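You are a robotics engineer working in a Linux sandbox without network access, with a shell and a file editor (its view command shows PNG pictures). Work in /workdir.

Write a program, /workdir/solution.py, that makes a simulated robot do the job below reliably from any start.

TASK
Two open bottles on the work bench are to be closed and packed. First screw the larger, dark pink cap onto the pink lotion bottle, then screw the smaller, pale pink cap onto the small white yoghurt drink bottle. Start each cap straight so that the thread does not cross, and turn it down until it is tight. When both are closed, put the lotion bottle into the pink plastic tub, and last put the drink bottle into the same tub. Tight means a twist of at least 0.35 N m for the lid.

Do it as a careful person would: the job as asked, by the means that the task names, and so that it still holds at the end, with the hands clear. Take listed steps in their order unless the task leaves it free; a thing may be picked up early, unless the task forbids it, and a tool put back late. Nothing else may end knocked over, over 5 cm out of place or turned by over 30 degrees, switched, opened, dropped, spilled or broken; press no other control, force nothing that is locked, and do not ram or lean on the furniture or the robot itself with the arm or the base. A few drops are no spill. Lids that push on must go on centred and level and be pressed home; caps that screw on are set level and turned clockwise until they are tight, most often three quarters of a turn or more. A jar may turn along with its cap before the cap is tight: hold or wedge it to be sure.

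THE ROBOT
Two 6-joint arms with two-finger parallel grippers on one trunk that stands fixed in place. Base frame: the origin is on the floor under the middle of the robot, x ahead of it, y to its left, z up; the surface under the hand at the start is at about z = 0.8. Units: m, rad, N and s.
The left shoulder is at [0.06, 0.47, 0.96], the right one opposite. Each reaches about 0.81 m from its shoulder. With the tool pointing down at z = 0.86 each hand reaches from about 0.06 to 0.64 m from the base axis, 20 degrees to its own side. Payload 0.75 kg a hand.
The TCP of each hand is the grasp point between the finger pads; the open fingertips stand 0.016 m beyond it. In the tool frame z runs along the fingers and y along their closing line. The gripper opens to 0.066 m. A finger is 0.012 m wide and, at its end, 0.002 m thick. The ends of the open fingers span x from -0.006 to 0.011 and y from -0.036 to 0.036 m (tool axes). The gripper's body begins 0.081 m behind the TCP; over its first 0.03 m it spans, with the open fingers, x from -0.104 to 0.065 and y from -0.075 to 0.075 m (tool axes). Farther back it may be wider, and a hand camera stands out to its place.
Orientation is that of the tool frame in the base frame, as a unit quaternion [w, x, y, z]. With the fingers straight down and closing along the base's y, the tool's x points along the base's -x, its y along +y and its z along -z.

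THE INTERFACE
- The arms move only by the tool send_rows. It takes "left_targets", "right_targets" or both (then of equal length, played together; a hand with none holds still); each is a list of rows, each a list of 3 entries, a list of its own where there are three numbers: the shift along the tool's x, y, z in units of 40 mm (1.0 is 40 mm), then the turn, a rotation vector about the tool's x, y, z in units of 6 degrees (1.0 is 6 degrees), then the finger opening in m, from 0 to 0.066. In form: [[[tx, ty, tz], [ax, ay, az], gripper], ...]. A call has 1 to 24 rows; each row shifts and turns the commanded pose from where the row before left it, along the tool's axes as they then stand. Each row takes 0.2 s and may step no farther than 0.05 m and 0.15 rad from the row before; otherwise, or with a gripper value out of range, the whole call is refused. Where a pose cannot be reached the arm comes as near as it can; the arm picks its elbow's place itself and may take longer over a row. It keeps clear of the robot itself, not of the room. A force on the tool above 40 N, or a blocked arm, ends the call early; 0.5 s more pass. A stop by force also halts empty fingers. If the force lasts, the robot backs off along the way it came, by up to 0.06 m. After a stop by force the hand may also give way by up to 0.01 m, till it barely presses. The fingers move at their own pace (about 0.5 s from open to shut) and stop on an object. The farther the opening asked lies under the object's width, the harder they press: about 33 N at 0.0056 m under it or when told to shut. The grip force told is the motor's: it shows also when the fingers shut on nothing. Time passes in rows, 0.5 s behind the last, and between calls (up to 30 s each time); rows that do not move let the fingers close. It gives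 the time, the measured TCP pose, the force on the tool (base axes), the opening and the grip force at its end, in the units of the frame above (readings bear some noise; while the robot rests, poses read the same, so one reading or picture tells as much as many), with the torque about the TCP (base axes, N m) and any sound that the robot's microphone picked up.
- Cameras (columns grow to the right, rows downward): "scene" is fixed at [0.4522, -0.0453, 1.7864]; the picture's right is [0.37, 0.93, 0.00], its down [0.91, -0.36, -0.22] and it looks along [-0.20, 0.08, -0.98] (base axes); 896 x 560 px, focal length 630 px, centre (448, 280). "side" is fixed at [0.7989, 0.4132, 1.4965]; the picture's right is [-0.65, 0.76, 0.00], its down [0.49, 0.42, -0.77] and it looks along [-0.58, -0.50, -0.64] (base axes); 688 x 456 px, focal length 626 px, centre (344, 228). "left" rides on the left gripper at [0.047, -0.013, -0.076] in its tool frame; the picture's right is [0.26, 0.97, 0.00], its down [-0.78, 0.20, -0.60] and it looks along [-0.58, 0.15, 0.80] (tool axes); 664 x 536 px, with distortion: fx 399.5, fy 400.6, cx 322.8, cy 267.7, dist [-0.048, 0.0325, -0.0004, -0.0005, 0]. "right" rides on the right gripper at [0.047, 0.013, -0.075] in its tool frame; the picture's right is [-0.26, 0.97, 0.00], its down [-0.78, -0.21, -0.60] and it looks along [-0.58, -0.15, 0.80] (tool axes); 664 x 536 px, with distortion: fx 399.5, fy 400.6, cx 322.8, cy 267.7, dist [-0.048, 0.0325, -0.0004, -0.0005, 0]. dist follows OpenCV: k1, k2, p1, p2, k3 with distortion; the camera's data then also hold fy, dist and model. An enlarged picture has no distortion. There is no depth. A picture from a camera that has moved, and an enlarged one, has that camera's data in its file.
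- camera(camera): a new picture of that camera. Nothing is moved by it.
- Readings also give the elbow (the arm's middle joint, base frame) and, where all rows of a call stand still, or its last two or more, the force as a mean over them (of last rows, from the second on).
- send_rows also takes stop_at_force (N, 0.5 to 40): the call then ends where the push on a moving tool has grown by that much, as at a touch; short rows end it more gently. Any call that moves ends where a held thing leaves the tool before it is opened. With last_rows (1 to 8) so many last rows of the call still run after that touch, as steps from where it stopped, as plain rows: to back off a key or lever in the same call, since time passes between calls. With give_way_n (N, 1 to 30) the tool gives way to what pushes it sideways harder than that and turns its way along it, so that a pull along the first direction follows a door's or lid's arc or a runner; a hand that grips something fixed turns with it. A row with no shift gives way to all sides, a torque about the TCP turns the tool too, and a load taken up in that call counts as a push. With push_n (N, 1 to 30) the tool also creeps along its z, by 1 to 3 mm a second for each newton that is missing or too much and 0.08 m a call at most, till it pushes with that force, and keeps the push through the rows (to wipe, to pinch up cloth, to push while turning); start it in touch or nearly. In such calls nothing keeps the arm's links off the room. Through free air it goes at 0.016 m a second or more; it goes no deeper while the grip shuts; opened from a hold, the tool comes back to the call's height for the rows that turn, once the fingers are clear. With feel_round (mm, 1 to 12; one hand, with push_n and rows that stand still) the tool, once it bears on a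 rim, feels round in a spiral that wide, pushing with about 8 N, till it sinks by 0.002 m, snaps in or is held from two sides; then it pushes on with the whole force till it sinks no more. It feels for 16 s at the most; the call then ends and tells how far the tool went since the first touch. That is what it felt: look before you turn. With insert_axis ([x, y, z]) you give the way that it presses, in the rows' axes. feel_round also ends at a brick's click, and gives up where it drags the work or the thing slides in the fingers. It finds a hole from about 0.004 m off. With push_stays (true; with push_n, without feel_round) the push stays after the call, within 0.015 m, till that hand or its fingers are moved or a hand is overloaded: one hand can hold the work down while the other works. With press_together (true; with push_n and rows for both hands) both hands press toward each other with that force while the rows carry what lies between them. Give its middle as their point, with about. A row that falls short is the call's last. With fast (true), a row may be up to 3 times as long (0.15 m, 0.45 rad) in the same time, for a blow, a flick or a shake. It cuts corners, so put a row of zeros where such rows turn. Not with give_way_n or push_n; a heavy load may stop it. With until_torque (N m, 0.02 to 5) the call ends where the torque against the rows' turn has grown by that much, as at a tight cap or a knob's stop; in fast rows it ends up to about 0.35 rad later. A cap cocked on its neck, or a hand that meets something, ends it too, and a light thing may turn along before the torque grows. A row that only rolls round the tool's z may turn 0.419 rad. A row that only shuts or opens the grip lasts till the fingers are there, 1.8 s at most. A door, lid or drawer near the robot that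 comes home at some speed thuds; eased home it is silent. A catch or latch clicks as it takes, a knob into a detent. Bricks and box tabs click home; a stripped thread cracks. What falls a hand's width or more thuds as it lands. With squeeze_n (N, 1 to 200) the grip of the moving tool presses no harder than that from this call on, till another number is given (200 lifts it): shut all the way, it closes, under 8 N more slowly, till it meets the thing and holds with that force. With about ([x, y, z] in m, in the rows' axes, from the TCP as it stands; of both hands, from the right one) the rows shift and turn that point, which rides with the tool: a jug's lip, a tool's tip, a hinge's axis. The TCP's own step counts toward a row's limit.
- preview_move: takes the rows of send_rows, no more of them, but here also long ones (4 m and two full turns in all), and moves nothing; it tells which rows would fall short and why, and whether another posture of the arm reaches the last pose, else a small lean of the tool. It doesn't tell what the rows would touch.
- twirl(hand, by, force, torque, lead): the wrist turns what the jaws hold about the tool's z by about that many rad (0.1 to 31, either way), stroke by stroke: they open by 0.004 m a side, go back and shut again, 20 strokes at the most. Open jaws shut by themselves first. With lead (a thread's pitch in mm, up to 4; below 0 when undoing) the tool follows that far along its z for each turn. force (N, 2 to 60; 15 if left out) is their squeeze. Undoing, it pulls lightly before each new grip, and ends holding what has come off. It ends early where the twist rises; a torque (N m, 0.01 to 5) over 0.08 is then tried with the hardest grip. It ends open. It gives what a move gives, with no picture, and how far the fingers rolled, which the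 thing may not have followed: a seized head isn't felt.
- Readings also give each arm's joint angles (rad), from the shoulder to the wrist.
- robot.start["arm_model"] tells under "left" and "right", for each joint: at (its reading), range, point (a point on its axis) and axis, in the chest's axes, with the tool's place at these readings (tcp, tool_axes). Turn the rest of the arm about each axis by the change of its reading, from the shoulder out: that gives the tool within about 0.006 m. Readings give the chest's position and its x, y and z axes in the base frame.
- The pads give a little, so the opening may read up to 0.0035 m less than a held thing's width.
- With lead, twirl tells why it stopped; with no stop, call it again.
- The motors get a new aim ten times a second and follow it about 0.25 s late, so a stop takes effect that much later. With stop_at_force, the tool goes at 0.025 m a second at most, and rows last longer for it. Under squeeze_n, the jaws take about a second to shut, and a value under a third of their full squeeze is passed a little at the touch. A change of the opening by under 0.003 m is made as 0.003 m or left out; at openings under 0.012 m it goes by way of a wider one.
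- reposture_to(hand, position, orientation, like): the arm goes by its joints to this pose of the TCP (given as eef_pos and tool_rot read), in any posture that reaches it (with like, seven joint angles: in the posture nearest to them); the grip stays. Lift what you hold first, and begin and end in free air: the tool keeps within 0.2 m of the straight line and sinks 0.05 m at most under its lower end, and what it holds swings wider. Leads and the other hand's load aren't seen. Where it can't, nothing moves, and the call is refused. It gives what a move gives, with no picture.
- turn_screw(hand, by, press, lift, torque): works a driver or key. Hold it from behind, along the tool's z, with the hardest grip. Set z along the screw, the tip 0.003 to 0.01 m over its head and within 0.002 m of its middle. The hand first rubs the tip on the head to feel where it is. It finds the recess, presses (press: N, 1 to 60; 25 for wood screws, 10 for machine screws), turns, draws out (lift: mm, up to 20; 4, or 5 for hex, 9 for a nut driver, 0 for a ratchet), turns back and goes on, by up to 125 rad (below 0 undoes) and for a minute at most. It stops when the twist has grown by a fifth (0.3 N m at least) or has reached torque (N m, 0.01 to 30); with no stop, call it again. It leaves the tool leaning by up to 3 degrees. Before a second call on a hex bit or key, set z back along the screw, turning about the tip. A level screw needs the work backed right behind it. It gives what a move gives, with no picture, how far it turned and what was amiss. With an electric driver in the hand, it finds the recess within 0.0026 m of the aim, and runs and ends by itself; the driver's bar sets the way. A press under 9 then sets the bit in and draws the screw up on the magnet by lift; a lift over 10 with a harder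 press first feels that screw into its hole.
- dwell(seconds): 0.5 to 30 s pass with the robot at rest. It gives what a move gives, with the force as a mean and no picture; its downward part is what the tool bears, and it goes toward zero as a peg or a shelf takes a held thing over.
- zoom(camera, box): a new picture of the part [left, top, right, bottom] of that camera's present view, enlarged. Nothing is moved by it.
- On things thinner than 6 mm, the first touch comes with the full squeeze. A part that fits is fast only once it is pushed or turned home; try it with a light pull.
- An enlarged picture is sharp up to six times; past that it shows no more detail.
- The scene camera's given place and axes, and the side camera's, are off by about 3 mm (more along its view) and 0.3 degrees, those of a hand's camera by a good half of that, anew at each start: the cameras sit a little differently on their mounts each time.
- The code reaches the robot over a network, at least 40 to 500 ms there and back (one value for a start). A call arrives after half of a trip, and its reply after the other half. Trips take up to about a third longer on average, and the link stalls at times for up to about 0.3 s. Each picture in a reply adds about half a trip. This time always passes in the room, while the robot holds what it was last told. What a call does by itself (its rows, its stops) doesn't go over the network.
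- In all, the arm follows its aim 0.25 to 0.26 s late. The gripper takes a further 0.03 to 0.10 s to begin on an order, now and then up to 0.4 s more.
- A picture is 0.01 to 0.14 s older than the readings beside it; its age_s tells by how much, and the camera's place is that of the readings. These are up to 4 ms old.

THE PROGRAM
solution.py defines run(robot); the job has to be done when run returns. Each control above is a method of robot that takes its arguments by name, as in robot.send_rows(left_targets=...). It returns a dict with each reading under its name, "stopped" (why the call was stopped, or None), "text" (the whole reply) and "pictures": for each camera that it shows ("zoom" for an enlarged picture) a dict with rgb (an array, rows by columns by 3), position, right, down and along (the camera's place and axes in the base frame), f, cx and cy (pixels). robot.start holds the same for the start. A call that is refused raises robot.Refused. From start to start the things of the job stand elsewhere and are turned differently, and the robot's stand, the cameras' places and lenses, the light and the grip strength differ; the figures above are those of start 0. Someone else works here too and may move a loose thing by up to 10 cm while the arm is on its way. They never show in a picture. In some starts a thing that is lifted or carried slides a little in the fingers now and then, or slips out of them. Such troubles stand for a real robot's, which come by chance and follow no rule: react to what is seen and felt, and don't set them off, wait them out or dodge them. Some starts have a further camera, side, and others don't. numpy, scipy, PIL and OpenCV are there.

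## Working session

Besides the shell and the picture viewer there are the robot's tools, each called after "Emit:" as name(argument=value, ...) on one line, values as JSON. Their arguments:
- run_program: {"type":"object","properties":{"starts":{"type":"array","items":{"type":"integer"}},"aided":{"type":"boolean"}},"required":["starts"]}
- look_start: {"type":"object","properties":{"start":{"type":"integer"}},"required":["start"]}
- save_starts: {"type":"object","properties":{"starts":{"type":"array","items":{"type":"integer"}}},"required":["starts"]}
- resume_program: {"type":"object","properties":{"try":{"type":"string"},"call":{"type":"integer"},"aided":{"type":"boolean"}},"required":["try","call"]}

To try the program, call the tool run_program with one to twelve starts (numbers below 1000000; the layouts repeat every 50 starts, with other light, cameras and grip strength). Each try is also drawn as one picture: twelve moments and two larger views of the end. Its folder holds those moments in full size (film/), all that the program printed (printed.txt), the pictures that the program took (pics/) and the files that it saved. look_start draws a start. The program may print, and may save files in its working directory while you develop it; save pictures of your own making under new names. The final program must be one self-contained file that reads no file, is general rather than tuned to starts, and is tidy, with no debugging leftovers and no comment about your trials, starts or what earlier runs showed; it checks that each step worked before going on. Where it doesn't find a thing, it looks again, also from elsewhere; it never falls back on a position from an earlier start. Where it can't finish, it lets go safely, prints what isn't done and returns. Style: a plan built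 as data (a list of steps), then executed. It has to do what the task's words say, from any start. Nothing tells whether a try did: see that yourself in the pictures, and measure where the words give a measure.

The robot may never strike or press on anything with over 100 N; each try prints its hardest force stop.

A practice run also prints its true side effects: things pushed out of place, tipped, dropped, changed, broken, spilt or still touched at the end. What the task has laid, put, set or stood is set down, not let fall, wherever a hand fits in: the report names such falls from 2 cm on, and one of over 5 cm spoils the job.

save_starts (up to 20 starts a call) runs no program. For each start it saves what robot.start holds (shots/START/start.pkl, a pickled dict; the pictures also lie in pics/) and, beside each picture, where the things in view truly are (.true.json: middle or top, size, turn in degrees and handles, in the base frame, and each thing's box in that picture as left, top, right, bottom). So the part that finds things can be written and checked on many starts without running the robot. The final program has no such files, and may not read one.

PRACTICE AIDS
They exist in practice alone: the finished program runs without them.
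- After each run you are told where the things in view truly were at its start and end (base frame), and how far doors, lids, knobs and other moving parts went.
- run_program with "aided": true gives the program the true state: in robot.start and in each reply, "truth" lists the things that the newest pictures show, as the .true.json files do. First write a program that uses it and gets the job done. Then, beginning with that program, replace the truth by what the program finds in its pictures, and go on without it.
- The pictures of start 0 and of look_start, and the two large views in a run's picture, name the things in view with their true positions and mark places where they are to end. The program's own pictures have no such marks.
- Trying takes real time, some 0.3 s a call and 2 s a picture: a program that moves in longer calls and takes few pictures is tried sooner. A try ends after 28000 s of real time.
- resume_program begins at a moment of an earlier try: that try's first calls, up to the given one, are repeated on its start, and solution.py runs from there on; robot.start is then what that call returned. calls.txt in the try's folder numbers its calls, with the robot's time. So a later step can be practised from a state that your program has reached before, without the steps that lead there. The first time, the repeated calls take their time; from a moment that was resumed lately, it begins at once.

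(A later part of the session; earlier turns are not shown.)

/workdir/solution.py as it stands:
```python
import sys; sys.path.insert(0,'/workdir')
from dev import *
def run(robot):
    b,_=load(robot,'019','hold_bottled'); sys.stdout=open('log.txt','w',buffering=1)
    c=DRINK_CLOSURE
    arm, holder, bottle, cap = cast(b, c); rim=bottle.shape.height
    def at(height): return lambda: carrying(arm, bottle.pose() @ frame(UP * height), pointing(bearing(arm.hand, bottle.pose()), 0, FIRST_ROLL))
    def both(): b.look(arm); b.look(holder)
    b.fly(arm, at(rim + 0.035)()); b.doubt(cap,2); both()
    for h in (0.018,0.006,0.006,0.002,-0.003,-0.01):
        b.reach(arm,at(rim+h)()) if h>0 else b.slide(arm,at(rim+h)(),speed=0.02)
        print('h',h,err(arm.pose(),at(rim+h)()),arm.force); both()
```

View /workdir/v/m.png

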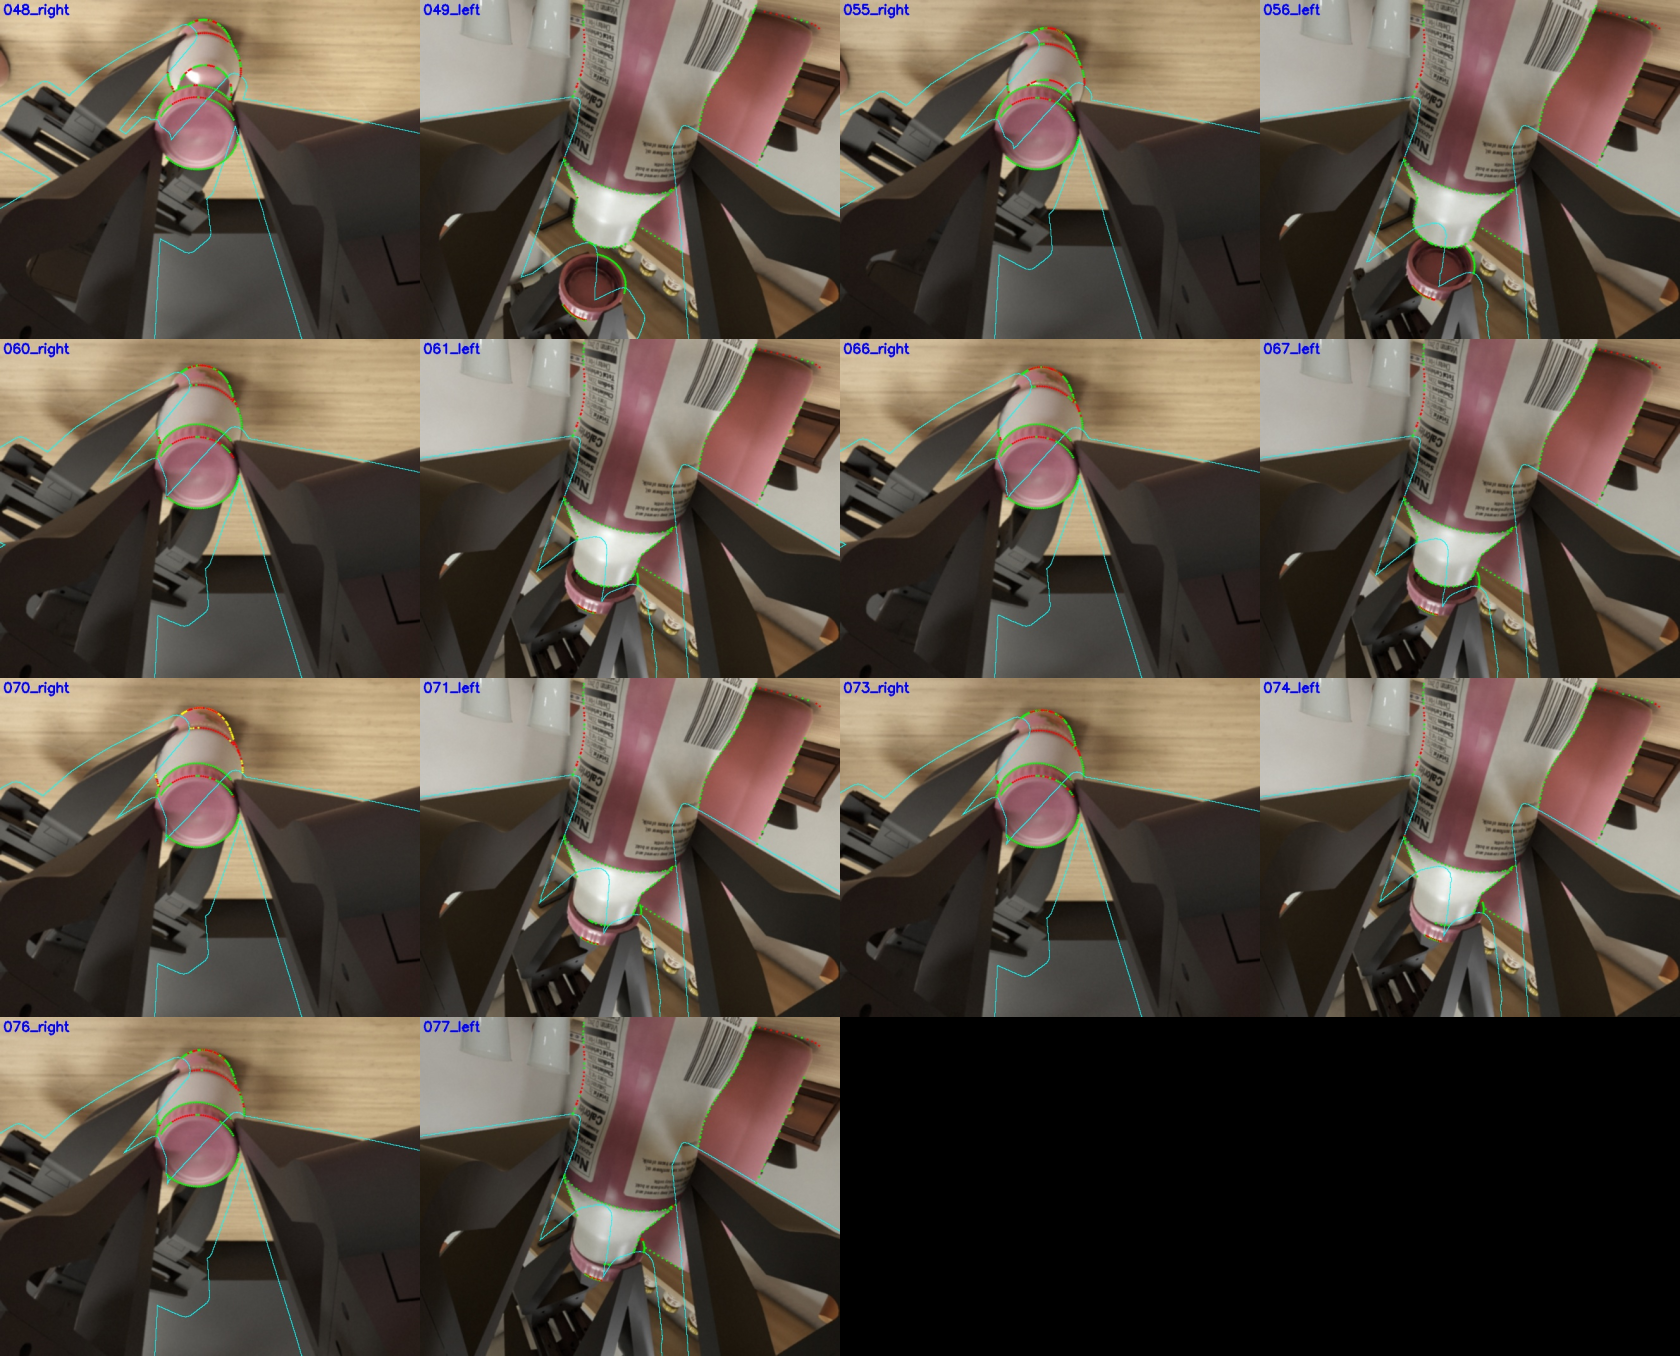

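```bash
cd /workdir && wc -l src/*.py dev.py solution.py && cat build.sh && cat src/10_geometry.py src/20_shapes.py src/30_estimate.py
```

```text
  159 src/10_geometry.py
  249 src/20_shapes.py
  104 src/30_estimate.py
  243 src/40_vision.py
  114 src/50_arm.py
  101 src/60_world.py
  211 src/70_motion.py
  254 src/80_plan.py
  273 src/90_steps.py
   61 dev.py
   12 solution.py
 1781 total
#!/bin/bash
cd /workdir && cat src/*.py > core.py && python -c "import core"
"""Screw the caps onto the lotion bottle and the drink bottle, then pack both into the tub.

The things are found by laying their known outlines over the edges in the pictures. One estimate
holds their places together with the errors of the arms' readings and of the cameras, so that each
picture also tells where the hand truly is. The job itself is the list PLAN at the end of the file.
Lengths are in metres, except in the tables of shapes, which are in millimetres.
"""
import itertools
from contextlib import contextmanager
from dataclasses import dataclass

import cv2
import numpy as np
from scipy.spatial.transform import Rotation

BENCH = 0.8
STAND_TOP, STAND_FRONT = 0.832, 0.2
UP = np.array([0.0, 0.0, 1.0])
SIDE = {"left": 1.0, "right": -1.0}


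class Trouble(Exception):
    """A step has not worked, and has to be tried anew or given up."""


# ---------------------------------------------------------------- frames

def unit(vectors):
    vectors = np.asarray(vectors, float)
    return vectors / np.maximum(np.linalg.norm(vectors, axis=-1, keepdims=True), 1e-12)


def turned(rotation_vector):
    return cv2.Rodrigues(np.asarray(rotation_vector, float))[0]


def turn_of(axes):
    return Rotation.from_matrix(axes).as_rotvec()


def about_y(angle):
    c, s = np.cos(angle), np.sin(angle)
    return np.array([[c, 0, s], [0, 1, 0], [-s, 0, c]])


def about_z(angle):
    c, s = np.cos(angle), np.sin(angle)
    return np.array([[c, -s, 0], [s, c, 0], [0, 0, 1]])


def wrapped(angle):
    return (angle + np.pi) % (2 * np.pi) - np.pi


def frame(position=(0, 0, 0), axes=np.eye(3)):
    pose = np.eye(4)
    pose[:3, :3], pose[:3, 3] = axes, position
    return pose


def inverse(pose):
    return frame(-pose[:3, 3] @ pose[:3, :3], pose[:3, :3].T)


def outward(pose, points):
    """Points given in a frame, as its parent sees them."""
    return points @ pose[:3, :3].T + pose[:3, 3]


def inward(pose, points):
    """Points given in a frame's parent, as the frame sees them."""
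    return (points - pose[:3, 3]) @ pose[:3, :3]


def moved(pose, step):
    """The pose shifted by step[:3] and turned about its own origin by step[3:], in outer axes."""
    step = np.r_[step, np.zeros(6 - len(step))]
    return frame(pose[:3, 3] + step[:3], turned(step[3:]) @ pose[:3, :3])


def step_between(start, end):
    return np.r_[end[:3, 3] - start[:3, 3], turn_of(end[:3, :3] @ start[:3, :3].T)]


def lever(offset):
    """Carries a small motion over to a point that lies at this offset on the same body."""
    x, y, z = offset
    matrix = np.eye(6)
    matrix[:3, 3:] = [[0, z, -y], [-z, 0, x], [y, -x, 0]]
    return matrix


def tilt_of(pose):
    return np.arccos(np.clip(pose[2, 2], -1, 1))


def pointing(heading, lean, roll=0.0):
    """Tool axes that lean from straight down toward a heading; at roll 0 the camera is below."""
    return about_z(heading) @ about_y(np.pi - lean) @ about_z(roll)


# ---------------------------------------------------------------- the arm's joints

UPPER_ARM, ARM_BEND, FOREARM, HAND_LENGTH = 0.30585, 0.19595, 0.3, 0.1998
JOINT_LOW = np.array([-2.95, -1.75, 0.1, -2.95, -1.77, -2.95])
JOINT_HIGH = np.array([2.95, 1.17, 3.0, 2.95, 2.12, 2.95])
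PARKED = np.array([0.1, -0.4, 1.5, 0.0, 1.7, 0.0])


def shoulder_of(hand):
    return np.array([0.06, 0.47 * SIDE[hand], 0.96])


def links(hand, joints):
    """The tool's pose, and a point on each joint's axis with that axis."""
    mirror = -SIDE[hand]
    shoulder, waist = shoulder_of(hand), about_z(mirror * joints[0])
    elbow = shoulder + waist @ about_y(joints[1] + ARM_BEND)[:, 2] * UPPER_ARM
    forearm = waist @ about_y(joints[1] + joints[2]) @ about_z(mirror * joints[3])
    wrist = elbow + forearm[:, 2] * FOREARM
    axes = forearm @ about_y(joints[4]) @ about_z(mirror * joints[5])
    return (frame(wrist + axes[:, 2] * HAND_LENGTH, axes),
            np.array([shoulder, shoulder, elbow, wrist, wrist, wrist]),
            np.array([mirror * UP, waist[:, 1], waist[:, 1], mirror * forearm[:, 2],
                      forearm[:, 1], mirror * axes[:, 2]]))


def joint_motions(hand, joints, point):
    """How each joint moves and turns a point that rides with the tool, one column a joint."""
    _, pivots, axes = links(hand, joints)
    return np.c_[np.cross(axes, point - pivots), axes].T


def wrist_reach(hand, pose):
    return np.linalg.norm(pose[:3, 3] - pose[:3, 2] * HAND_LENGTH - shoulder_of(hand))


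def joints_for(hand, pose, like=PARKED):
    """The joint angles nearest to `like` that give this pose, or None if it is out of reach."""
    mirror, reach = -SIDE[hand], wrist_reach(hand, pose)
    if not 0.15 < reach < UPPER_ARM + FOREARM - 0.002:
        return None
    x, y, z = pose[:3, 3] - pose[:3, 2] * HAND_LENGTH - shoulder_of(hand)
    heading, slope = np.arctan2(y, x), np.arctan2(np.hypot(x, y), z)
    upper = slope - np.arccos((reach**2 + UPPER_ARM**2 - FOREARM**2) / (2 * reach * UPPER_ARM))
    fore = slope + np.arccos((reach**2 + FOREARM**2 - UPPER_ARM**2) / (2 * reach * FOREARM))
    rest = (about_z(heading) @ about_y(fore)).T @ pose[:3, :3]
    choices = [np.array([mirror * heading, upper - ARM_BEND, fore - upper + ARM_BEND,
                         mirror * np.arctan2(flip * rest[1, 2], flip * rest[0, 2]),
                         flip * np.arccos(np.clip(rest[2, 2], -1, 1)),
                         mirror * np.arctan2(flip * rest[2, 1], -flip * rest[2, 0])])
               for flip in (1, -1)]
    return min(choices, key=lambda joints: abs(joints[3] - like[3]))


def within_limits(joints, margin=0.0):
    return joints is not None and bool(np.all((joints > JOINT_LOW + margin) & (joints < JOINT_HIGH - margin)))


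# ---------------------------------------------------------------- shapes

# The way in which the colour changes along an edge's normal, in the channels of a View:
# (not wooden, pink, bright). An outline takes its kind from what lies behind it.
ANY, TO_WOOD = (0, 0, 0), (-0.6, -1, 0)
PINKER, PALER, BRIGHTER, DARKER = (0, 1, 0), (0, -1, 0), (0, 0, 1), (0, 0, -1)
CIRCLE = np.linspace(-np.pi, np.pi, 120, endpoint=False)


def edge_table(points, normals, change, line):
    """Rows of: point, normal of the plane through edge and eye, colour change, number of the line."""
    return np.c_[points, normals, np.tile((*change, line), (len(points), 1))]


def on_circle(radius, height, angles):
    return np.stack(np.broadcast_arrays(radius * np.cos(angles), radius * np.sin(angles), height), -1)


def corner(radius, height, rounding, first, last):
    angles = np.radians(np.linspace(first, last, 8))
    return list(zip(radius + rounding * np.cos(angles), height + rounding * np.sin(angles)))


class Round:
    """A turned shape that stands on its origin.

    profile: (radius, height) from the foot up. rings: (radius, height, colour change upward), where
    TO_WOOD stands for a sharp end of the shape. paint: (radius, height, least and most pink).
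    """

    def __init__(self, profile, rings, paint):
        self.profile = np.array(profile, float) / 1000
        self.radius, self.height = self.profile.max(0)
        self.rings = [(radius / 1000, height / 1000, change) for radius, height, change in rings]
        self.paint = np.array(paint, float) / (1000, 1000, 1, 1)
        run = np.r_[0, np.cumsum(np.linalg.norm(np.diff(self.profile, axis=0), axis=1))]
        fine = np.stack([np.interp(np.arange(0, run[-1], 0.0004), run, c) for c in self.profile.T], 1)
        self.surface = np.c_[fine, unit(np.gradient(fine, axis=0)[:, ::-1] * (1, -1))]

    def distance(self, points):
        height = points[..., 2]
        side = np.hypot(points[..., 0], points[..., 1]) - np.interp(height, *self.profile.T[::-1])
        end = np.abs(height - self.height / 2) - self.height / 2
        return np.hypot(np.maximum(side, 0), np.maximum(end, 0)) + np.minimum(np.maximum(side, end), 0)

    def hull(self):
        heights = np.linspace(0, self.height, int(self.height / 0.012) + 2)[:, None]
        return on_circle(np.interp(heights, *self.profile.T[::-1]), heights, CIRCLE[::8]).reshape(-1, 3)

    def open_to(self, points, eye):
        along = unit(eye - points)[:, None] * np.geomspace(0.0015, 0.13, 20)[:, None]
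        return self.distance(points[:, None] + along).min(1) > -0.0004

    def skin(self, eye):
        rows = np.repeat(self.paint, 20, 0)
        points = on_circle(rows[:, 0], rows[:, 1], np.tile(CIRCLE[::6], len(self.paint)))
        return np.c_[points, rows[:, 2:]][self.open_to(points, eye)]

    def silhouette(self, eye):
        """Where the line of sight grazes the surface."""
        radius, height, out, up = self.surface.T
        fixed, swing = out * radius + up * (height - eye[2]), out * np.hypot(eye[0], eye[1])
        rows = np.flatnonzero(np.abs(fixed) < 0.999 * np.abs(swing))
        angles = np.arccos(fixed[rows] / swing[rows])
        facing = fixed[:, None] - swing[:, None] * np.cos(CIRCLE)
        row, column = np.nonzero(facing[:-1] * facing[1:] < 0)
        rows = np.r_[rows, rows, row + facing[row, column] / (facing[row, column] - facing[row + 1, column])]
        angles = np.r_[angles, -angles, CIRCLE[column]] + np.arctan2(eye[1], eye[0])
        radius, height, out, up = (np.interp(rows, np.arange(len(c)), c) for c in self.surface.T)
        return edge_table(on_circle(radius, height, angles), unit(on_circle(out, up, angles)), TO_WOOD, 0)

    def edges(self, eye):
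        spokes = on_circle(1.0, 0.0, CIRCLE)
        tables = [self.silhouette(eye)]
        for line, (radius, height, change) in enumerate(self.rings, 1):
            points = on_circle(radius, height, CIRCLE)
            normals = unit(np.cross(points - eye, np.cross(UP, spokes)))
            normals *= np.sign(normals[:, 2:])
            front = (unit(eye - points) * spokes).sum(1)
            if change == TO_WOOD:
                normals *= np.sign((normals * spokes).sum(1))[:, None]
                shown = (front < 0) == ((height > self.height / 2) == (eye[2] > height))
            else:
                shown = front > 0.08
            tables.append(edge_table(points, normals, change, line)[shown])
        table = np.vstack(tables)
        table = table[self.open_to(table[:, :3], eye)]
        behind = unit(table[:, :3] - eye)[:, None] * np.geomspace(0.0015, 0.13, 20)[:, None]
        on_itself = self.distance((table[:, :3] + 0.0007 * table[:, 3:6])[:, None] + behind).min(1) < 0
        table[on_itself & (table[:, 6] != 0), 6:9] = ANY
        return table[~(on_itself & (table[:, 9] == 0))]


class Tub:
    """An open box with rounded corners and sloping walls that stands on its origin."""

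    height, floor, wall, radius = 0.152, 0.004, 0.003, 0.102
    foot, top = np.array([0.0775, 0.0425, 0.015]), np.array([0.0925, 0.0575, 0.0238])
    pink = (0.4, 0.9)

    def section(self, height):
        """Where the corners' centres lie at a height, and their radius."""
        sizes = self.foot + (self.top - self.foot) * np.clip(np.asarray(height)[..., None] / self.height, 0, 1)
        return sizes[..., :2] - sizes[..., 2:], sizes[..., 2]

    def beside(self, points):
        """How far points lie outside the walls' outer face."""
        half, rounding = self.section(points[..., 2])
        gap = np.abs(points[..., :2]) - half
        return np.linalg.norm(np.maximum(gap, 0), axis=-1) + np.minimum(gap.max(-1), 0) - rounding

    def distance(self, points):
        side = np.abs(self.beside(points) + self.wall / 2) - self.wall / 2
        over = points[..., 2] - self.height
        return np.where(over > 0, np.hypot(np.maximum(side, 0), over), side)

    def loop(self, height, inset=0.0):
        """Points round the wall at a height, and the level outward direction at each."""
        half, rounding = self.section(height)
        points, spokes = [], []
        for quarter, sign in enumerate(np.array([(1, 1), (-1, 1), (-1, -1), (1, -1)])):
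            out = on_circle(1.0, 0.0, (quarter + np.linspace(0, 1, 9)) * np.pi / 2)
            bend = np.r_[half * sign, height] + out * (rounding - inset)
            run = np.cross(UP, out[-1]) * 2 * half[quarter % 2]
            share = np.linspace(0, 1, 20 if quarter % 2 else 36)[1:-1, None]
            points += [bend, bend[-1] + share * run]
            spokes += [out, np.tile(out[-1], (len(share), 1))]
        return np.vstack(points), np.vstack(spokes)

    def hull(self):
        return np.vstack([self.loop(height)[0][::3] for height in (0, self.height)])

    def skin(self, eye):
        points = np.vstack([self.loop(height, 0.008)[0][::6] for height in (0.02, self.height - 0.01)])
        return np.c_[points, np.tile(self.pink, (len(points), 1))]

    def edges(self, eye):
        (rim, spokes), foot = self.loop(self.height), self.loop(0.002)[0]
        tangents = np.cross(UP, spokes)
        faces = unit(np.cross(tangents, rim - foot))
        front = ((eye - rim) * faces).sum(1) > 0
        upper = ~front if eye[2] > self.height else front

        def line(points, away, shown, change, number):
            normals = unit(np.cross(points - eye, tangents))
            normals *= np.sign((normals * away).sum(1))[:, None]
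            return edge_table(points, normals, change, number)[shown]

        tables = [line(rim, rim - foot, upper, TO_WOOD, 0), line(foot, foot - rim, front, TO_WOOD, 1)]
        if eye[2] > self.height:
            tables.append(line(self.loop(self.height, self.wall)[0], spokes, front, BRIGHTER, 2))
        for i in np.flatnonzero(front != np.roll(front, 1)):
            points = foot[i] + np.linspace(0.1, 0.9, 30)[:, None] * (rim[i] - foot[i])
            normal = unit(np.cross(rim[i] - eye, rim[i] - foot[i]))
            tables.append(edge_table(points, np.tile(normal * np.sign(normal @ spokes[i]), (30, 1)), TO_WOOD, 3))
        return np.vstack(tables)


LOTION = Round(
    corner(21, 4, 4, -90, 0) + [(25, 17.9), (25.25, 18), (25.25, 68), (25, 68.1), (25, 77), (24.7, 80), (23.5, 82.6),
                                (21.4, 85), (19.1, 87.4), (16.8, 90.3), (16, 92), (16, 93.7), (18.5, 93.9),
                                (18.8, 95), (18.5, 96.2), (16, 96.4), (16, 116)],
    rings=[(16, 116, TO_WOOD), (14.85, 116.5, DARKER), (25.25, 68, PALER), (25.3, 64.5, PINKER),
           (25.25, 21.5, PALER), (25.3, 18, PINKER), (16, 96.3, PALER), (18.7, 94, PINKER)],
    paint=[(25, 73, 0.15, 0.35), (21.4, 85, 0.15, 0.35), (17.5, 96.3, 0.35, 1.1), (16, 108, 0.15, 0.4)])
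DRINK = Round(
    corner(19, 4, 4, -90, 0) + [(23.3, 5), (23.3, 22), (22.8, 27), (21.3, 33), (20.6, 38), (20.65, 42), (21.7, 48),
                                (23.15, 55), (23.3, 57), (23.3, 68.5), (22.8, 69), (22.1, 72), (19.95, 77),
                                (15, 88), (14.1, 90.5), (14, 92), (14, 103)],
    rings=[(14, 102.9, TO_WOOD), (14, 102.9, DARKER), (23.3, 68.7, PALER), (23.3, 5, PINKER)],
    paint=[(20, 77, -0.05, 0.13), (16.8, 84, -0.05, 0.13), (14, 97, -0.05, 0.17)])
BIG_CAP = Round(
    [(19.2, 0), (19, 18.5)] + corner(17.8, 18.8, 1.2, 0, 90),
    rings=[(19.1, 0.3, TO_WOOD), (18.55, 19.4, BRIGHTER)],
    paint=[(6, 20, 0.55, 1.5), (15, 20, 0.55, 1.5), (19.1, 10, 0.55, 1.5)])
SMALL_CAP = Round(
    [(16.85, 0), (16.75, 4)] + corner(14.2, 7.8, 2.2, 0, 90),
    rings=[(16.85, 0.15, TO_WOOD), (15.5, 9.4, BRIGHTER)],
    paint=[(5, 10, 0.33, 0.7), (12, 10, 0.33, 0.7), (16.75, 4, 0.33, 0.7)])
TUB = Tub()
TUB_RIM = TUB.loop(TUB.height, TUB.wall)[0]

# The hand as tapering blocks in the tool frame: two cuts (z, least x, most x, least y, most y) each.
# A finger's y counts outward from half the opening. The right hand is the left one's mirror image.
FINGER_BLOCKS = [((15.7, -1.5, 8.5, 0, 2), (-22, -16, 16.1, 3, 18.2)),
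                 ((-22, -16, 16.1, 3, 18.2), (-50, -28, 22, 5, 28)),
                 ((-50, -28, 22, 5, 28), (-80, -28, 22, 5, 28))]
PALM_BLOCKS = [((-80, -32, 22, -75, 75), (-98, -32, 22, -75, 75)),
               ((-98, -40, 14, -24, 24), (-138, -40, 14, -24, 24)),
               ((-97, -117, -40, -22, 22), (-140, -117, -40, -22, 22)),
               ((-72, 36, 65, -26, -2), (-95, 22, 65, -26, 0)),
               ((-138, -32, 32, -32, 32), (-225, -32, 32, -32, 32))]
FINGER_CORNERS = np.array([(-1.44, -0.07, 15.7), (8.5, -0.07, 15.7), (8.5, 1.9, 15.7), (-1.44, 1.9, 15.7),
                           (-14.7, 3.54, -22), (15, 3, -22), (16.1, 18.2, -22), (-16, 17, -22)]) / 1000
FINGERTIP, FULL_OPENING, LINK_RADIUS = 0.0157, 0.066, 0.04


def block_points(block, spacing=10):
    """Points all over the faces of a block."""
    near, far = np.array(block, float)
    sizes = (far[2] - far[1], far[4] - far[3], near[0] - far[0])
    u, v, w = (c.ravel() for c in np.meshgrid(*(np.linspace(0, 1, int(size / spacing) + 2) for size in sizes)))
    z, x0, x1, y0, y1 = (near + w[:, None] * (far - near)).T
    on_face = (u % 1 == 0) | (v % 1 == 0) | (w % 1 == 0)
    return np.c_[x0 + u * (x1 - x0), y0 + v * (y1 - y0), z][on_face] / 1000


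FINGER_PARTS = [block_points(block) for block in FINGER_BLOCKS]
PALM_PARTS = [block_points(block) for block in PALM_BLOCKS]


class Hand:
    """The gripper's shape in the tool frame, at some opening."""

    def __init__(self, hand, opening):
        self.mirror, self.opening = np.array([1, SIDE[hand], 1]), opening
        self.parts = ([self.finger(part, side) for part in FINGER_PARTS for side in (1, -1)]
                      + [part * self.mirror for part in PALM_PARTS])

    def finger(self, points, side):
        return (points + (0, self.opening / 2, 0)) * (1, side, 1)

    def hull(self):
        return np.vstack(self.parts)

    def distance(self, points):
        x, y, z = np.moveaxis(points * self.mirror * 1000, -1, 0)
        nearest = np.inf
        for blocks, across in ((FINGER_BLOCKS, np.abs(y) - self.opening * 500), (PALM_BLOCKS, y)):
            for near, far in blocks:
                x0, x1, y0, y1 = (np.interp(z, (far[0], near[0]), (far[i], near[i])) for i in range(1, 5))
                gaps = np.maximum([x0 - x, y0 - across, far[0] - z], [x - x1, across - y1, z - near[0]])
                nearest = np.minimum(nearest, np.linalg.norm(np.maximum(gaps, 0), axis=0) + np.minimum(gaps.max(0), 0))
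        return nearest / 1000

    def edges(self, eye):
        """The outlines of the two fingers' ends."""
        tables = []
        for side, i, j in itertools.product((1, -1), range(4), (0, 1)):
            corners = self.finger(FINGER_CORNERS, side)
            start, end = corners[i], corners[(i + 1) % 4 if j else i + 4]
            normal = unit(np.cross(start - eye, end - eye))
            normal *= np.sign(normal @ (start - corners.mean(0)))
            if ((corners - start) @ normal).max() < 1e-5:
                points = np.linspace(start, end, int(np.linalg.norm(end - start) / 0.001) + 1)[1:-1]
                tables.append(edge_table(points, np.tile(normal, (len(points), 1)), BRIGHTER, 0))
        return np.vstack(tables)


# ---------------------------------------------------------------- what is where, and how surely

def spreads(shift, turn):
    """A covariance of pose from standard deviations of shift (m) and turn (degrees)."""
    return np.diag(np.r_[np.broadcast_to(shift, 3), np.radians(np.broadcast_to(turn, 3))] ** 2)


FIXED_CAMERA_ERROR = spreads(0.004, 0.35)
HAND_CAMERA_ERROR = spreads(0.0015, 0.15)
JOINT_ERROR = np.diag([0.015, 0.02, 0.025, 0.06, 0.06, 0.1]) ** 2
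TOOL_SLACK = spreads(0.0018, (0.5, 0.5, 0.8))
OUTLINE_ERROR = spreads(0.00015, 0.15)
ON_BENCH = spreads((0.05, 0.05, 0.0002), (0.05, 0.05, 8))
SET_DOWN = spreads((0.004, 0.004, 0.0002), 0.05)
NUDGED = spreads((0.002, 0.002, 0), (0, 0, 1))
IN_FINGERS = spreads((0.001, 0.0004, 0.001), (0.7, 1.5, 1.5))
ON_NECK = spreads((0.0003, 0.0003, 0.002), (1.5, 1.5, 0.1))


class Body:
    """A frame with an estimated place in its parent, or in the room if it has none."""

    def __init__(self, estimate, name, shape=None, parent=None, place=None, error=ON_BENCH):
        self.name, self.shape, self.parent, self.place = name, shape, parent, place
        self.estimate, self.span, self.play = estimate, estimate.enrol(self, error), NUDGED

    def pose(self):
        return self.parent.pose() @ self.place if self.parent else self.place

    def motions(self, point):
        """How each estimated error moves and turns a point of this body."""
        matrix = self.parent.motions(point) if self.parent else np.zeros((6, len(self.estimate.covariance)))
        axes = self.parent.pose()[:3, :3] if self.parent else np.eye(3)
        matrix[:, self.span] = lever(point - self.pose()[:3, 3]) @ np.kron(np.eye(2), axes)
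        return matrix

    def nudge(self, step):
        if self.place is not None:
            self.place = moved(self.place, step)

    def settle(self, parent, place, error, play=NUDGED):
        """Start afresh with a new parent and place; play is how far the body may stray from it unseen."""
        self.parent, self.place, self.play = parent, place, play
        self.estimate.fade(self, 0.0, error)


class Joints(Body):
    """An arm's end by its joint readings, whose errors are estimated."""

    def __init__(self, estimate, hand):
        super().__init__(estimate, hand + " joints", error=JOINT_ERROR)
        self.hand, self.read, self.offsets = hand, PARKED, np.zeros(6)

    def pose(self):
        return links(self.hand, self.read + self.offsets)[0]

    def motions(self, point):
        matrix = np.zeros((6, len(self.estimate.covariance)))
        matrix[:, self.span] = joint_motions(self.hand, self.read + self.offsets, point)
        return matrix

    def nudge(self, step):
        self.offsets = self.offsets + step


class Estimate:
    """A Kalman filter over the errors of all bodies."""

    def __init__(self):
        self.bodies, self.covariance = [], np.zeros((0, 0))

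    def enrol(self, body, error):
        self.bodies.append(body)
        self.covariance = np.pad(self.covariance, (0, 6))
        self.covariance[-6:, -6:] = error
        return slice(6 * len(self.bodies) - 6, 6 * len(self.bodies))

    def fade(self, body, kept, added):
        self.covariance[body.span] *= kept
        self.covariance[:, body.span] *= kept
        self.covariance[body.span, body.span] += added

    def relative(self, thing, camera):
        """How the errors move a thing as a camera sees it, and the covariance of that motion."""
        pose = thing.pose()
        motions = thing.motions(pose[:3, 3]) - camera.motions(pose[:3, 3])
        from_top = lever(-pose[:3, 2] * getattr(thing.shape, "height", 0.0))
        return motions, motions @ self.covariance @ motions.T + from_top @ OUTLINE_ERROR @ from_top.T

    def correct(self, thing, camera, seen, remaining):
        """Take in that the camera sees the thing at a pose, with the covariance that remains."""
        seen = inverse(camera.pose()) @ seen
        motions, expected = self.relative(thing, camera)
        gain = self.covariance @ motions.T @ np.linalg.inv(expected)
        total = np.zeros(len(gain))
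        for _ in range(4):
            step = gain @ (step_between(thing.pose(), camera.pose() @ seen) + motions @ total) - total
            total += step
            for body in self.bodies:
                body.nudge(step[body.span])
        self.covariance -= gain @ (expected - remaining) @ gain.T
        self.covariance = (self.covariance + self.covariance.T) / 2
```

```bash
cd /workdir && cat src/40_vision.py
```

```text
# ---------------------------------------------------------------- pictures

# From relative changes of red, green and blue to the channels: not wooden, pink, bright.
CHANNELS = np.array([(0, -3, 3), (1, -2, 1), (1 / 3, 1 / 3, 1 / 3)], np.float32).T
BLACK = 15.0
CLEAR_BENCH = np.array([(0.25, -0.3), (0.6, 0.22)])


def camera_pose(picture):
    axes = np.array([picture["right"], picture["down"], picture["along"]], float).T
    return frame(picture["position"], Rotation.from_matrix(axes).as_matrix())


def sample(image, pixels):
    flat = pixels.reshape(-1, 2).astype(np.float32)
    padded = np.pad(flat, ((0, -len(flat) % 1024), (0, 0))).reshape(-1, 1024, 2)
    values = cv2.remap(image, padded, None, cv2.INTER_LINEAR, borderMode=cv2.BORDER_REPLICATE)
    return values.reshape(-1, *image.shape[2:])[:len(flat)].reshape(*pixels.shape[:-1], *image.shape[2:])


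class View:
    """One picture, with the body of the camera that took it."""

    def __init__(self, picture, camera, wood):
        self.camera, self.pose = camera, camera.pose()
        self.focal = np.array([picture["f"], picture.get("fy", picture["f"])])
        self.centre = np.array([picture["cx"], picture["cy"]]) - 0.5
        self.lens = np.array(picture.get("dist", np.zeros(5)), float)
        self.colours = cv2.GaussianBlur(picture["rgb"].astype(np.float32), (0, 0), 0.7) + BLACK
        self.size = np.array(self.colours.shape[1::-1])
        self.robot_range = np.full(self.colours.shape[:2], 99, np.float32)
        self.wood = self.bench_colour(wood)
        self.channels = np.log(self.colours / self.wood) @ CHANNELS
        self.smoothed = {}

    @property
    def eye(self):
        return self.pose[:3, 3]

    def project(self, points):
        """Pixels of points; those beside or behind the camera land far outside the picture."""
        ahead = inward(self.pose, points)
        flat = ahead[..., :2] / np.maximum(ahead[..., 2:], 1e-4)
        if self.lens.any():
            k1, k2, p1, p2, k3 = self.lens
            x, y = np.moveaxis(np.clip(flat, -1.6, 1.6), -1, 0)
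            r2 = x * x + y * y
            scale = 1 + r2 * (k1 + r2 * (k2 + r2 * k3))
            flat = np.stack([x * scale + 2 * p1 * x * y + p2 * (r2 + 2 * x * x),
                             y * scale + p1 * (r2 + 2 * y * y) + 2 * p2 * x * y], -1)
        return np.where(ahead[..., 2:] > 1e-4, np.clip(flat * self.focal + self.centre, -9999, 9999), -9999)

    def holds(self, pixels):
        return ((pixels > 2) & (pixels < self.size - 3)).all(-1)

    def bench_colour(self, otherwise):
        x, y = np.meshgrid(*(np.arange(low, high, 0.008) for low, high in CLEAR_BENCH.T))
        pixels = self.project(np.c_[x.ravel(), y.ravel(), np.full(x.size, BENCH)])
        red, green, blue = (colours := sample(self.colours, pixels)).T
        woody = self.holds(pixels) & (red > 0.95 * green) & (red < 1.45 * green) & (blue < 0.92 * green) & (green > 80)
        return np.median(colours[woody], 0) if woody.sum() > 100 else otherwise

    def cover(self, points, margin):
        """Mark a convex part of the robot, with a margin in metres."""
        ahead = inward(self.pose, points)
        points = points[np.abs(ahead[:, :2]).max(1) < 1.5 * ahead[:, 2]]
        if len(points) > 2:
            nearest = np.linalg.norm(points - self.eye, axis=1)
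            hull = cv2.convexHull(self.project(points).round().astype(np.int32))
            layer = np.zeros(self.robot_range.shape, np.uint8)
            cv2.fillConvexPoly(layer, hull, 1)
            cv2.polylines(layer, [hull], True, 1, int(min(2 * margin * self.focal[0] / nearest.mean(), 200)) + 1)
            self.robot_range[layer > 0] = np.minimum(self.robot_range[layer > 0], nearest.min())

    def slopes(self, blur):
        """The channels' rates of change to the right and downward, over about `blur` pixels."""
        if blur not in self.smoothed:
            smooth = cv2.GaussianBlur(self.channels, (0, 0), 0.7 * blur)
            self.smoothed[blur] = [cv2.Sobel(smooth, cv2.CV_32F, *way) * blur / 3 for way in ((1, 0), (0, 1))]
        return self.smoothed[blur]


def crossed(thing, points, directions):
    """Which rays from the points pass through a thing."""
    pose, shape = thing.pose(), thing.shape
    size = np.hypot(shape.radius, shape.height / 2)
    to_middle = outward(pose, UP * shape.height / 2) - points
    run = (to_middle * directions).sum(1)
    near = (np.linalg.norm(to_middle - run[:, None] * directions, axis=1) < size) & (run > -size)
    runs = np.maximum(run[near, None] + np.linspace(-size, size, 48), 0.003)
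    along = points[near, None] + directions[near, None] * runs[..., None]
    near[near] = shape.distance(inward(pose, along)).min(1) < size / 48
    return near


class Outline:
    """The edges of a shape at a pose that a view should show, given the other things."""

    def __init__(self, view, shape, pose, others, most=240):
        table = shape.edges(inward(pose, view.eye))
        pixels = view.project(outward(pose, table[:, :3]))
        gap = max(2.0, 4 * np.ptp(np.clip(pixels, 0, view.size), axis=0).max() / most)
        table = table[np.unique(np.c_[pixels // gap, table[:, 9]], axis=0, return_index=True)[1]]
        points, normals, change = outward(pose, table[:, :3]), table[:, 3:6] @ pose[:3, :3].T, table[:, 6:9]
        pixels, rays = view.project(points), unit(points - view.eye)
        ranges = np.linalg.norm(points - view.eye, axis=1)
        robot = sample(view.robot_range, pixels.round())
        shown = view.holds(pixels) & (robot > ranges + 0.02)
        landing = (points + rays * ((BENCH - points[:, 2:]) / np.minimum(rays[:, 2:], -1e-6)))[:, :2]
        on_wood = (robot > 9) & ((landing > CLEAR_BENCH[0]) & (landing < CLEAR_BENCH[1])).all(1)
        for other in others:
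            shown &= ~crossed(other, points, -rays)
            on_wood &= ~crossed(other, points, rays)
        change[(change[:, 0] != 0) & ~on_wood] = ANY
        self.share = shown.mean()
        self.points, self.normals, self.change, self.pixels, self.ranges, rays = (
            a[shown] for a in (points, normals, change, pixels, ranges, rays))
        across = unit(view.project(self.points + 1e-4 * np.cross(self.normals, rays)) - self.pixels)[:, ::-1] * (1, -1)
        scale = ((view.project(self.points + 1e-5 * self.normals) - self.pixels) * across).sum(1) / 1e-5
        self.across, self.scale = across * np.sign(scale)[:, None], np.abs(scale)

    def __len__(self):
        return len(self.points)

    def response(self, slope):
        """How strongly changes of colour, one row an edge point, are of the kind expected."""
        expected = (slope * self.change[:, None]).sum(-1)
        return np.where(self.change.any(1)[:, None], expected, np.linalg.norm(slope * (0.7, 0.7, 0.7), axis=-1))

    def measure(self, view, reach):
        """How many pixels from each point the likeliest edge lies, and its strength."""
        offsets = np.arange(-np.ceil(2.5 * reach) - 2, np.ceil(2.5 * reach) + 2.1, 0.5)
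        lines = self.pixels[:, None] + self.across[:, None] * offsets[:, None]
        along = (self.across[:, ::-1] * (1, -1))[:, None]
        colours = sum(sample(view.colours, lines + shift * along) for shift in (-1.5, 0, 1.5))
        strength = self.response((colours[:, 4:] - colours[:, :-4]) / colours.mean(1, keepdims=True) @ CHANNELS)
        lines, offsets = lines[:, 3:-3], offsets[3:-3]
        before, here, after = strength[:, :-2], strength[:, 1:-1], strength[:, 2:]
        usable = view.holds(lines) & (sample(view.robot_range, lines.round()) > self.ranges[:, None] + 0.02)
        merit = ((here >= before) & (here > after) & usable) * np.sqrt(np.maximum(here, 0))
        best = (np.arange(len(self)), (merit * np.exp(-0.35 * (offsets / reach) ** 2)).argmax(1))
        bend = np.minimum(before - 2 * here + after, -1e-6)[best]
        found = merit[best] > 0
        return (offsets[best[1]] + 0.25 * (before - after)[best] / bend) * found, here[best] * found


def paint_fits(view, skin, pixels):
    """From 0 to 1: how well the colour at each pixel suits the skin point that it stands for."""
    figure, pink, _ = np.moveaxis(sample(view.channels, pixels), -1, 0)
    beyond = np.maximum(np.maximum(skin[:, 3:4] - pink, pink - skin[:, 4:5]), 0)
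    return np.exp(-(beyond / 0.12) ** 2) * np.clip(figure / 0.25, 0, 1)


def shown_skin(view, shape, pose, others):
    skin = shape.skin(inward(pose, view.eye))
    skin[:, :3] = points = outward(pose, skin[:, :3])
    pixels = view.project(points)
    shown = view.holds(pixels) & (sample(view.robot_range, pixels.round()) > np.linalg.norm(points - view.eye, axis=1))
    for other in others:
        shown &= ~crossed(other, points, unit(view.eye - points))
    return skin[shown]


def promise(view, shape, pose, others, steps, blur):
    """A rough score for each of many small steps from a pose."""
    outline, skin = Outline(view, shape, pose, others, most=70), shown_skin(view, shape, pose, others)
    if len(outline) < 8:
        return np.zeros(len(steps))

    def pixels_of(points):
        return view.project(points[:, None] + steps[:, :3] + np.cross(steps[:, 3:], (points - pose[:3, 3])[:, None]))

    pixels = pixels_of(outline.points)
    slope = sum(sample(image, pixels) * outline.across[:, None, i:i + 1] for i, image in enumerate(view.slopes(blur)))
    score = (np.clip(outline.response(slope) / 0.3, -0.2, 1) * view.holds(pixels)).mean(0)
    skin = skin[::len(skin) // 24 + 1]
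    return score * (0.3 + 0.7 * paint_fits(view, skin, pixels_of(skin[:, :3])).mean(0)) if len(skin) else score


@dataclass
class Match:
    """A shape laid over a view: its pose and covariance, and how well it fits."""
    pose: np.ndarray
    covariance: np.ndarray
    outline: Outline
    fit: float = 0.0
    paint: float = 0.0

    @property
    def in_view(self):
        return len(self.outline) >= 20 and self.outline.share > 0.15

    @property
    def good(self):
        return self.in_view and self.fit > 0.5 and self.paint > 0.5


def refine(view, shape, pose, others, expected, covariance, reach):
    """Draw a shape from a first pose onto the edges, held back toward the pose expected."""
    stiffness = np.linalg.inv(covariance)
    for reach in np.r_[np.geomspace(reach, 1.5, int(2.5 * np.log(reach))), 1.2, 1.2]:
        outline = Outline(view, shape, pose, others)
        if len(outline) < 8:
            return Match(pose, covariance, outline)
        gaps, strengths = outline.measure(view, reach)
        rows = outline.scale[:, None] * np.c_[outline.normals, np.cross(outline.points - pose[:3, 3], outline.normals)]
        noise = np.hypot(0.4 * reach, 0.00015 * outline.scale)
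        trust = np.clip(strengths / 0.15, 0, 1) ** 2 * min(1, 25 / len(outline)) / noise**2
        pull, step = stiffness @ step_between(pose, expected), np.zeros(6)
        for _ in range(5):
            weights = trust / (1 + ((gaps - rows @ step) / (1.5 * noise)) ** 2) ** 2
            information = rows.T @ (rows * weights[:, None]) + stiffness
            step = np.linalg.solve(information, rows.T @ (weights * gaps) + pull)
        pose = moved(pose, step)
    outline.hits = (strengths > 0.05) & (np.abs(gaps - rows @ step) < 1.5 * noise)
    outline.gaps, outline.strengths = gaps - rows @ step, strengths
    skin = shown_skin(view, shape, pose, others) if hasattr(shape, "skin") else []
    paint = paint_fits(view, skin, view.project(skin[:, None, :3])).mean() if len(skin) > 3 else 1.0
    return Match(pose, np.linalg.inv(information), outline, outline.hits.mean(), paint)


def match_near(view, shape, expected, covariance, others):
    """Find a shape within the covariance of the pose expected."""
    middle = outward(expected, UP * shape.height / 2)
    ray, distance = unit(middle - view.eye), np.linalg.norm(middle - view.eye)
    sideways = unit(np.cross(ray, view.pose[:3, 1]))
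    size, scale = np.hypot(shape.radius, shape.height / 2), view.focal[0] / distance
    to_pixels = scale * np.array([[*sideways, 0, 0, 0], [*np.cross(ray, sideways), 0, 0, 0], [0, 0, 0, *ray * size / 2]])
    to_pixels = to_pixels @ lever(middle - expected[:3, 3])
    spread = to_pixels @ covariance @ to_pixels.T
    sigmas = np.sqrt(np.diag(spread))
    if sigmas.max() < 1.5:
        return refine(view, shape, expected, others, expected, covariance, 3)
    blur = int(np.clip(max(scale * shape.radius / 8, sigmas.max() / 12), 2, 6))
    counts = np.minimum(3.5 * sigmas // blur, (40, 40, 3))
    grid = blur * np.stack(np.meshgrid(*(np.arange(-n, n + 1) for n in counts)), -1).reshape(-1, 3)
    scaled = grid @ np.linalg.inv(spread)
    surprise = (scaled * grid).sum(1)
    steps, surprise = (scaled @ to_pixels @ covariance)[surprise < 16], surprise[surprise < 16]
    best = (promise(view, shape, expected, others, steps, blur) - 0.005 * surprise).argmax()
    return refine(view, shape, moved(expected, steps[best]), others, expected, covariance, 1.5 * blur + 2)
```

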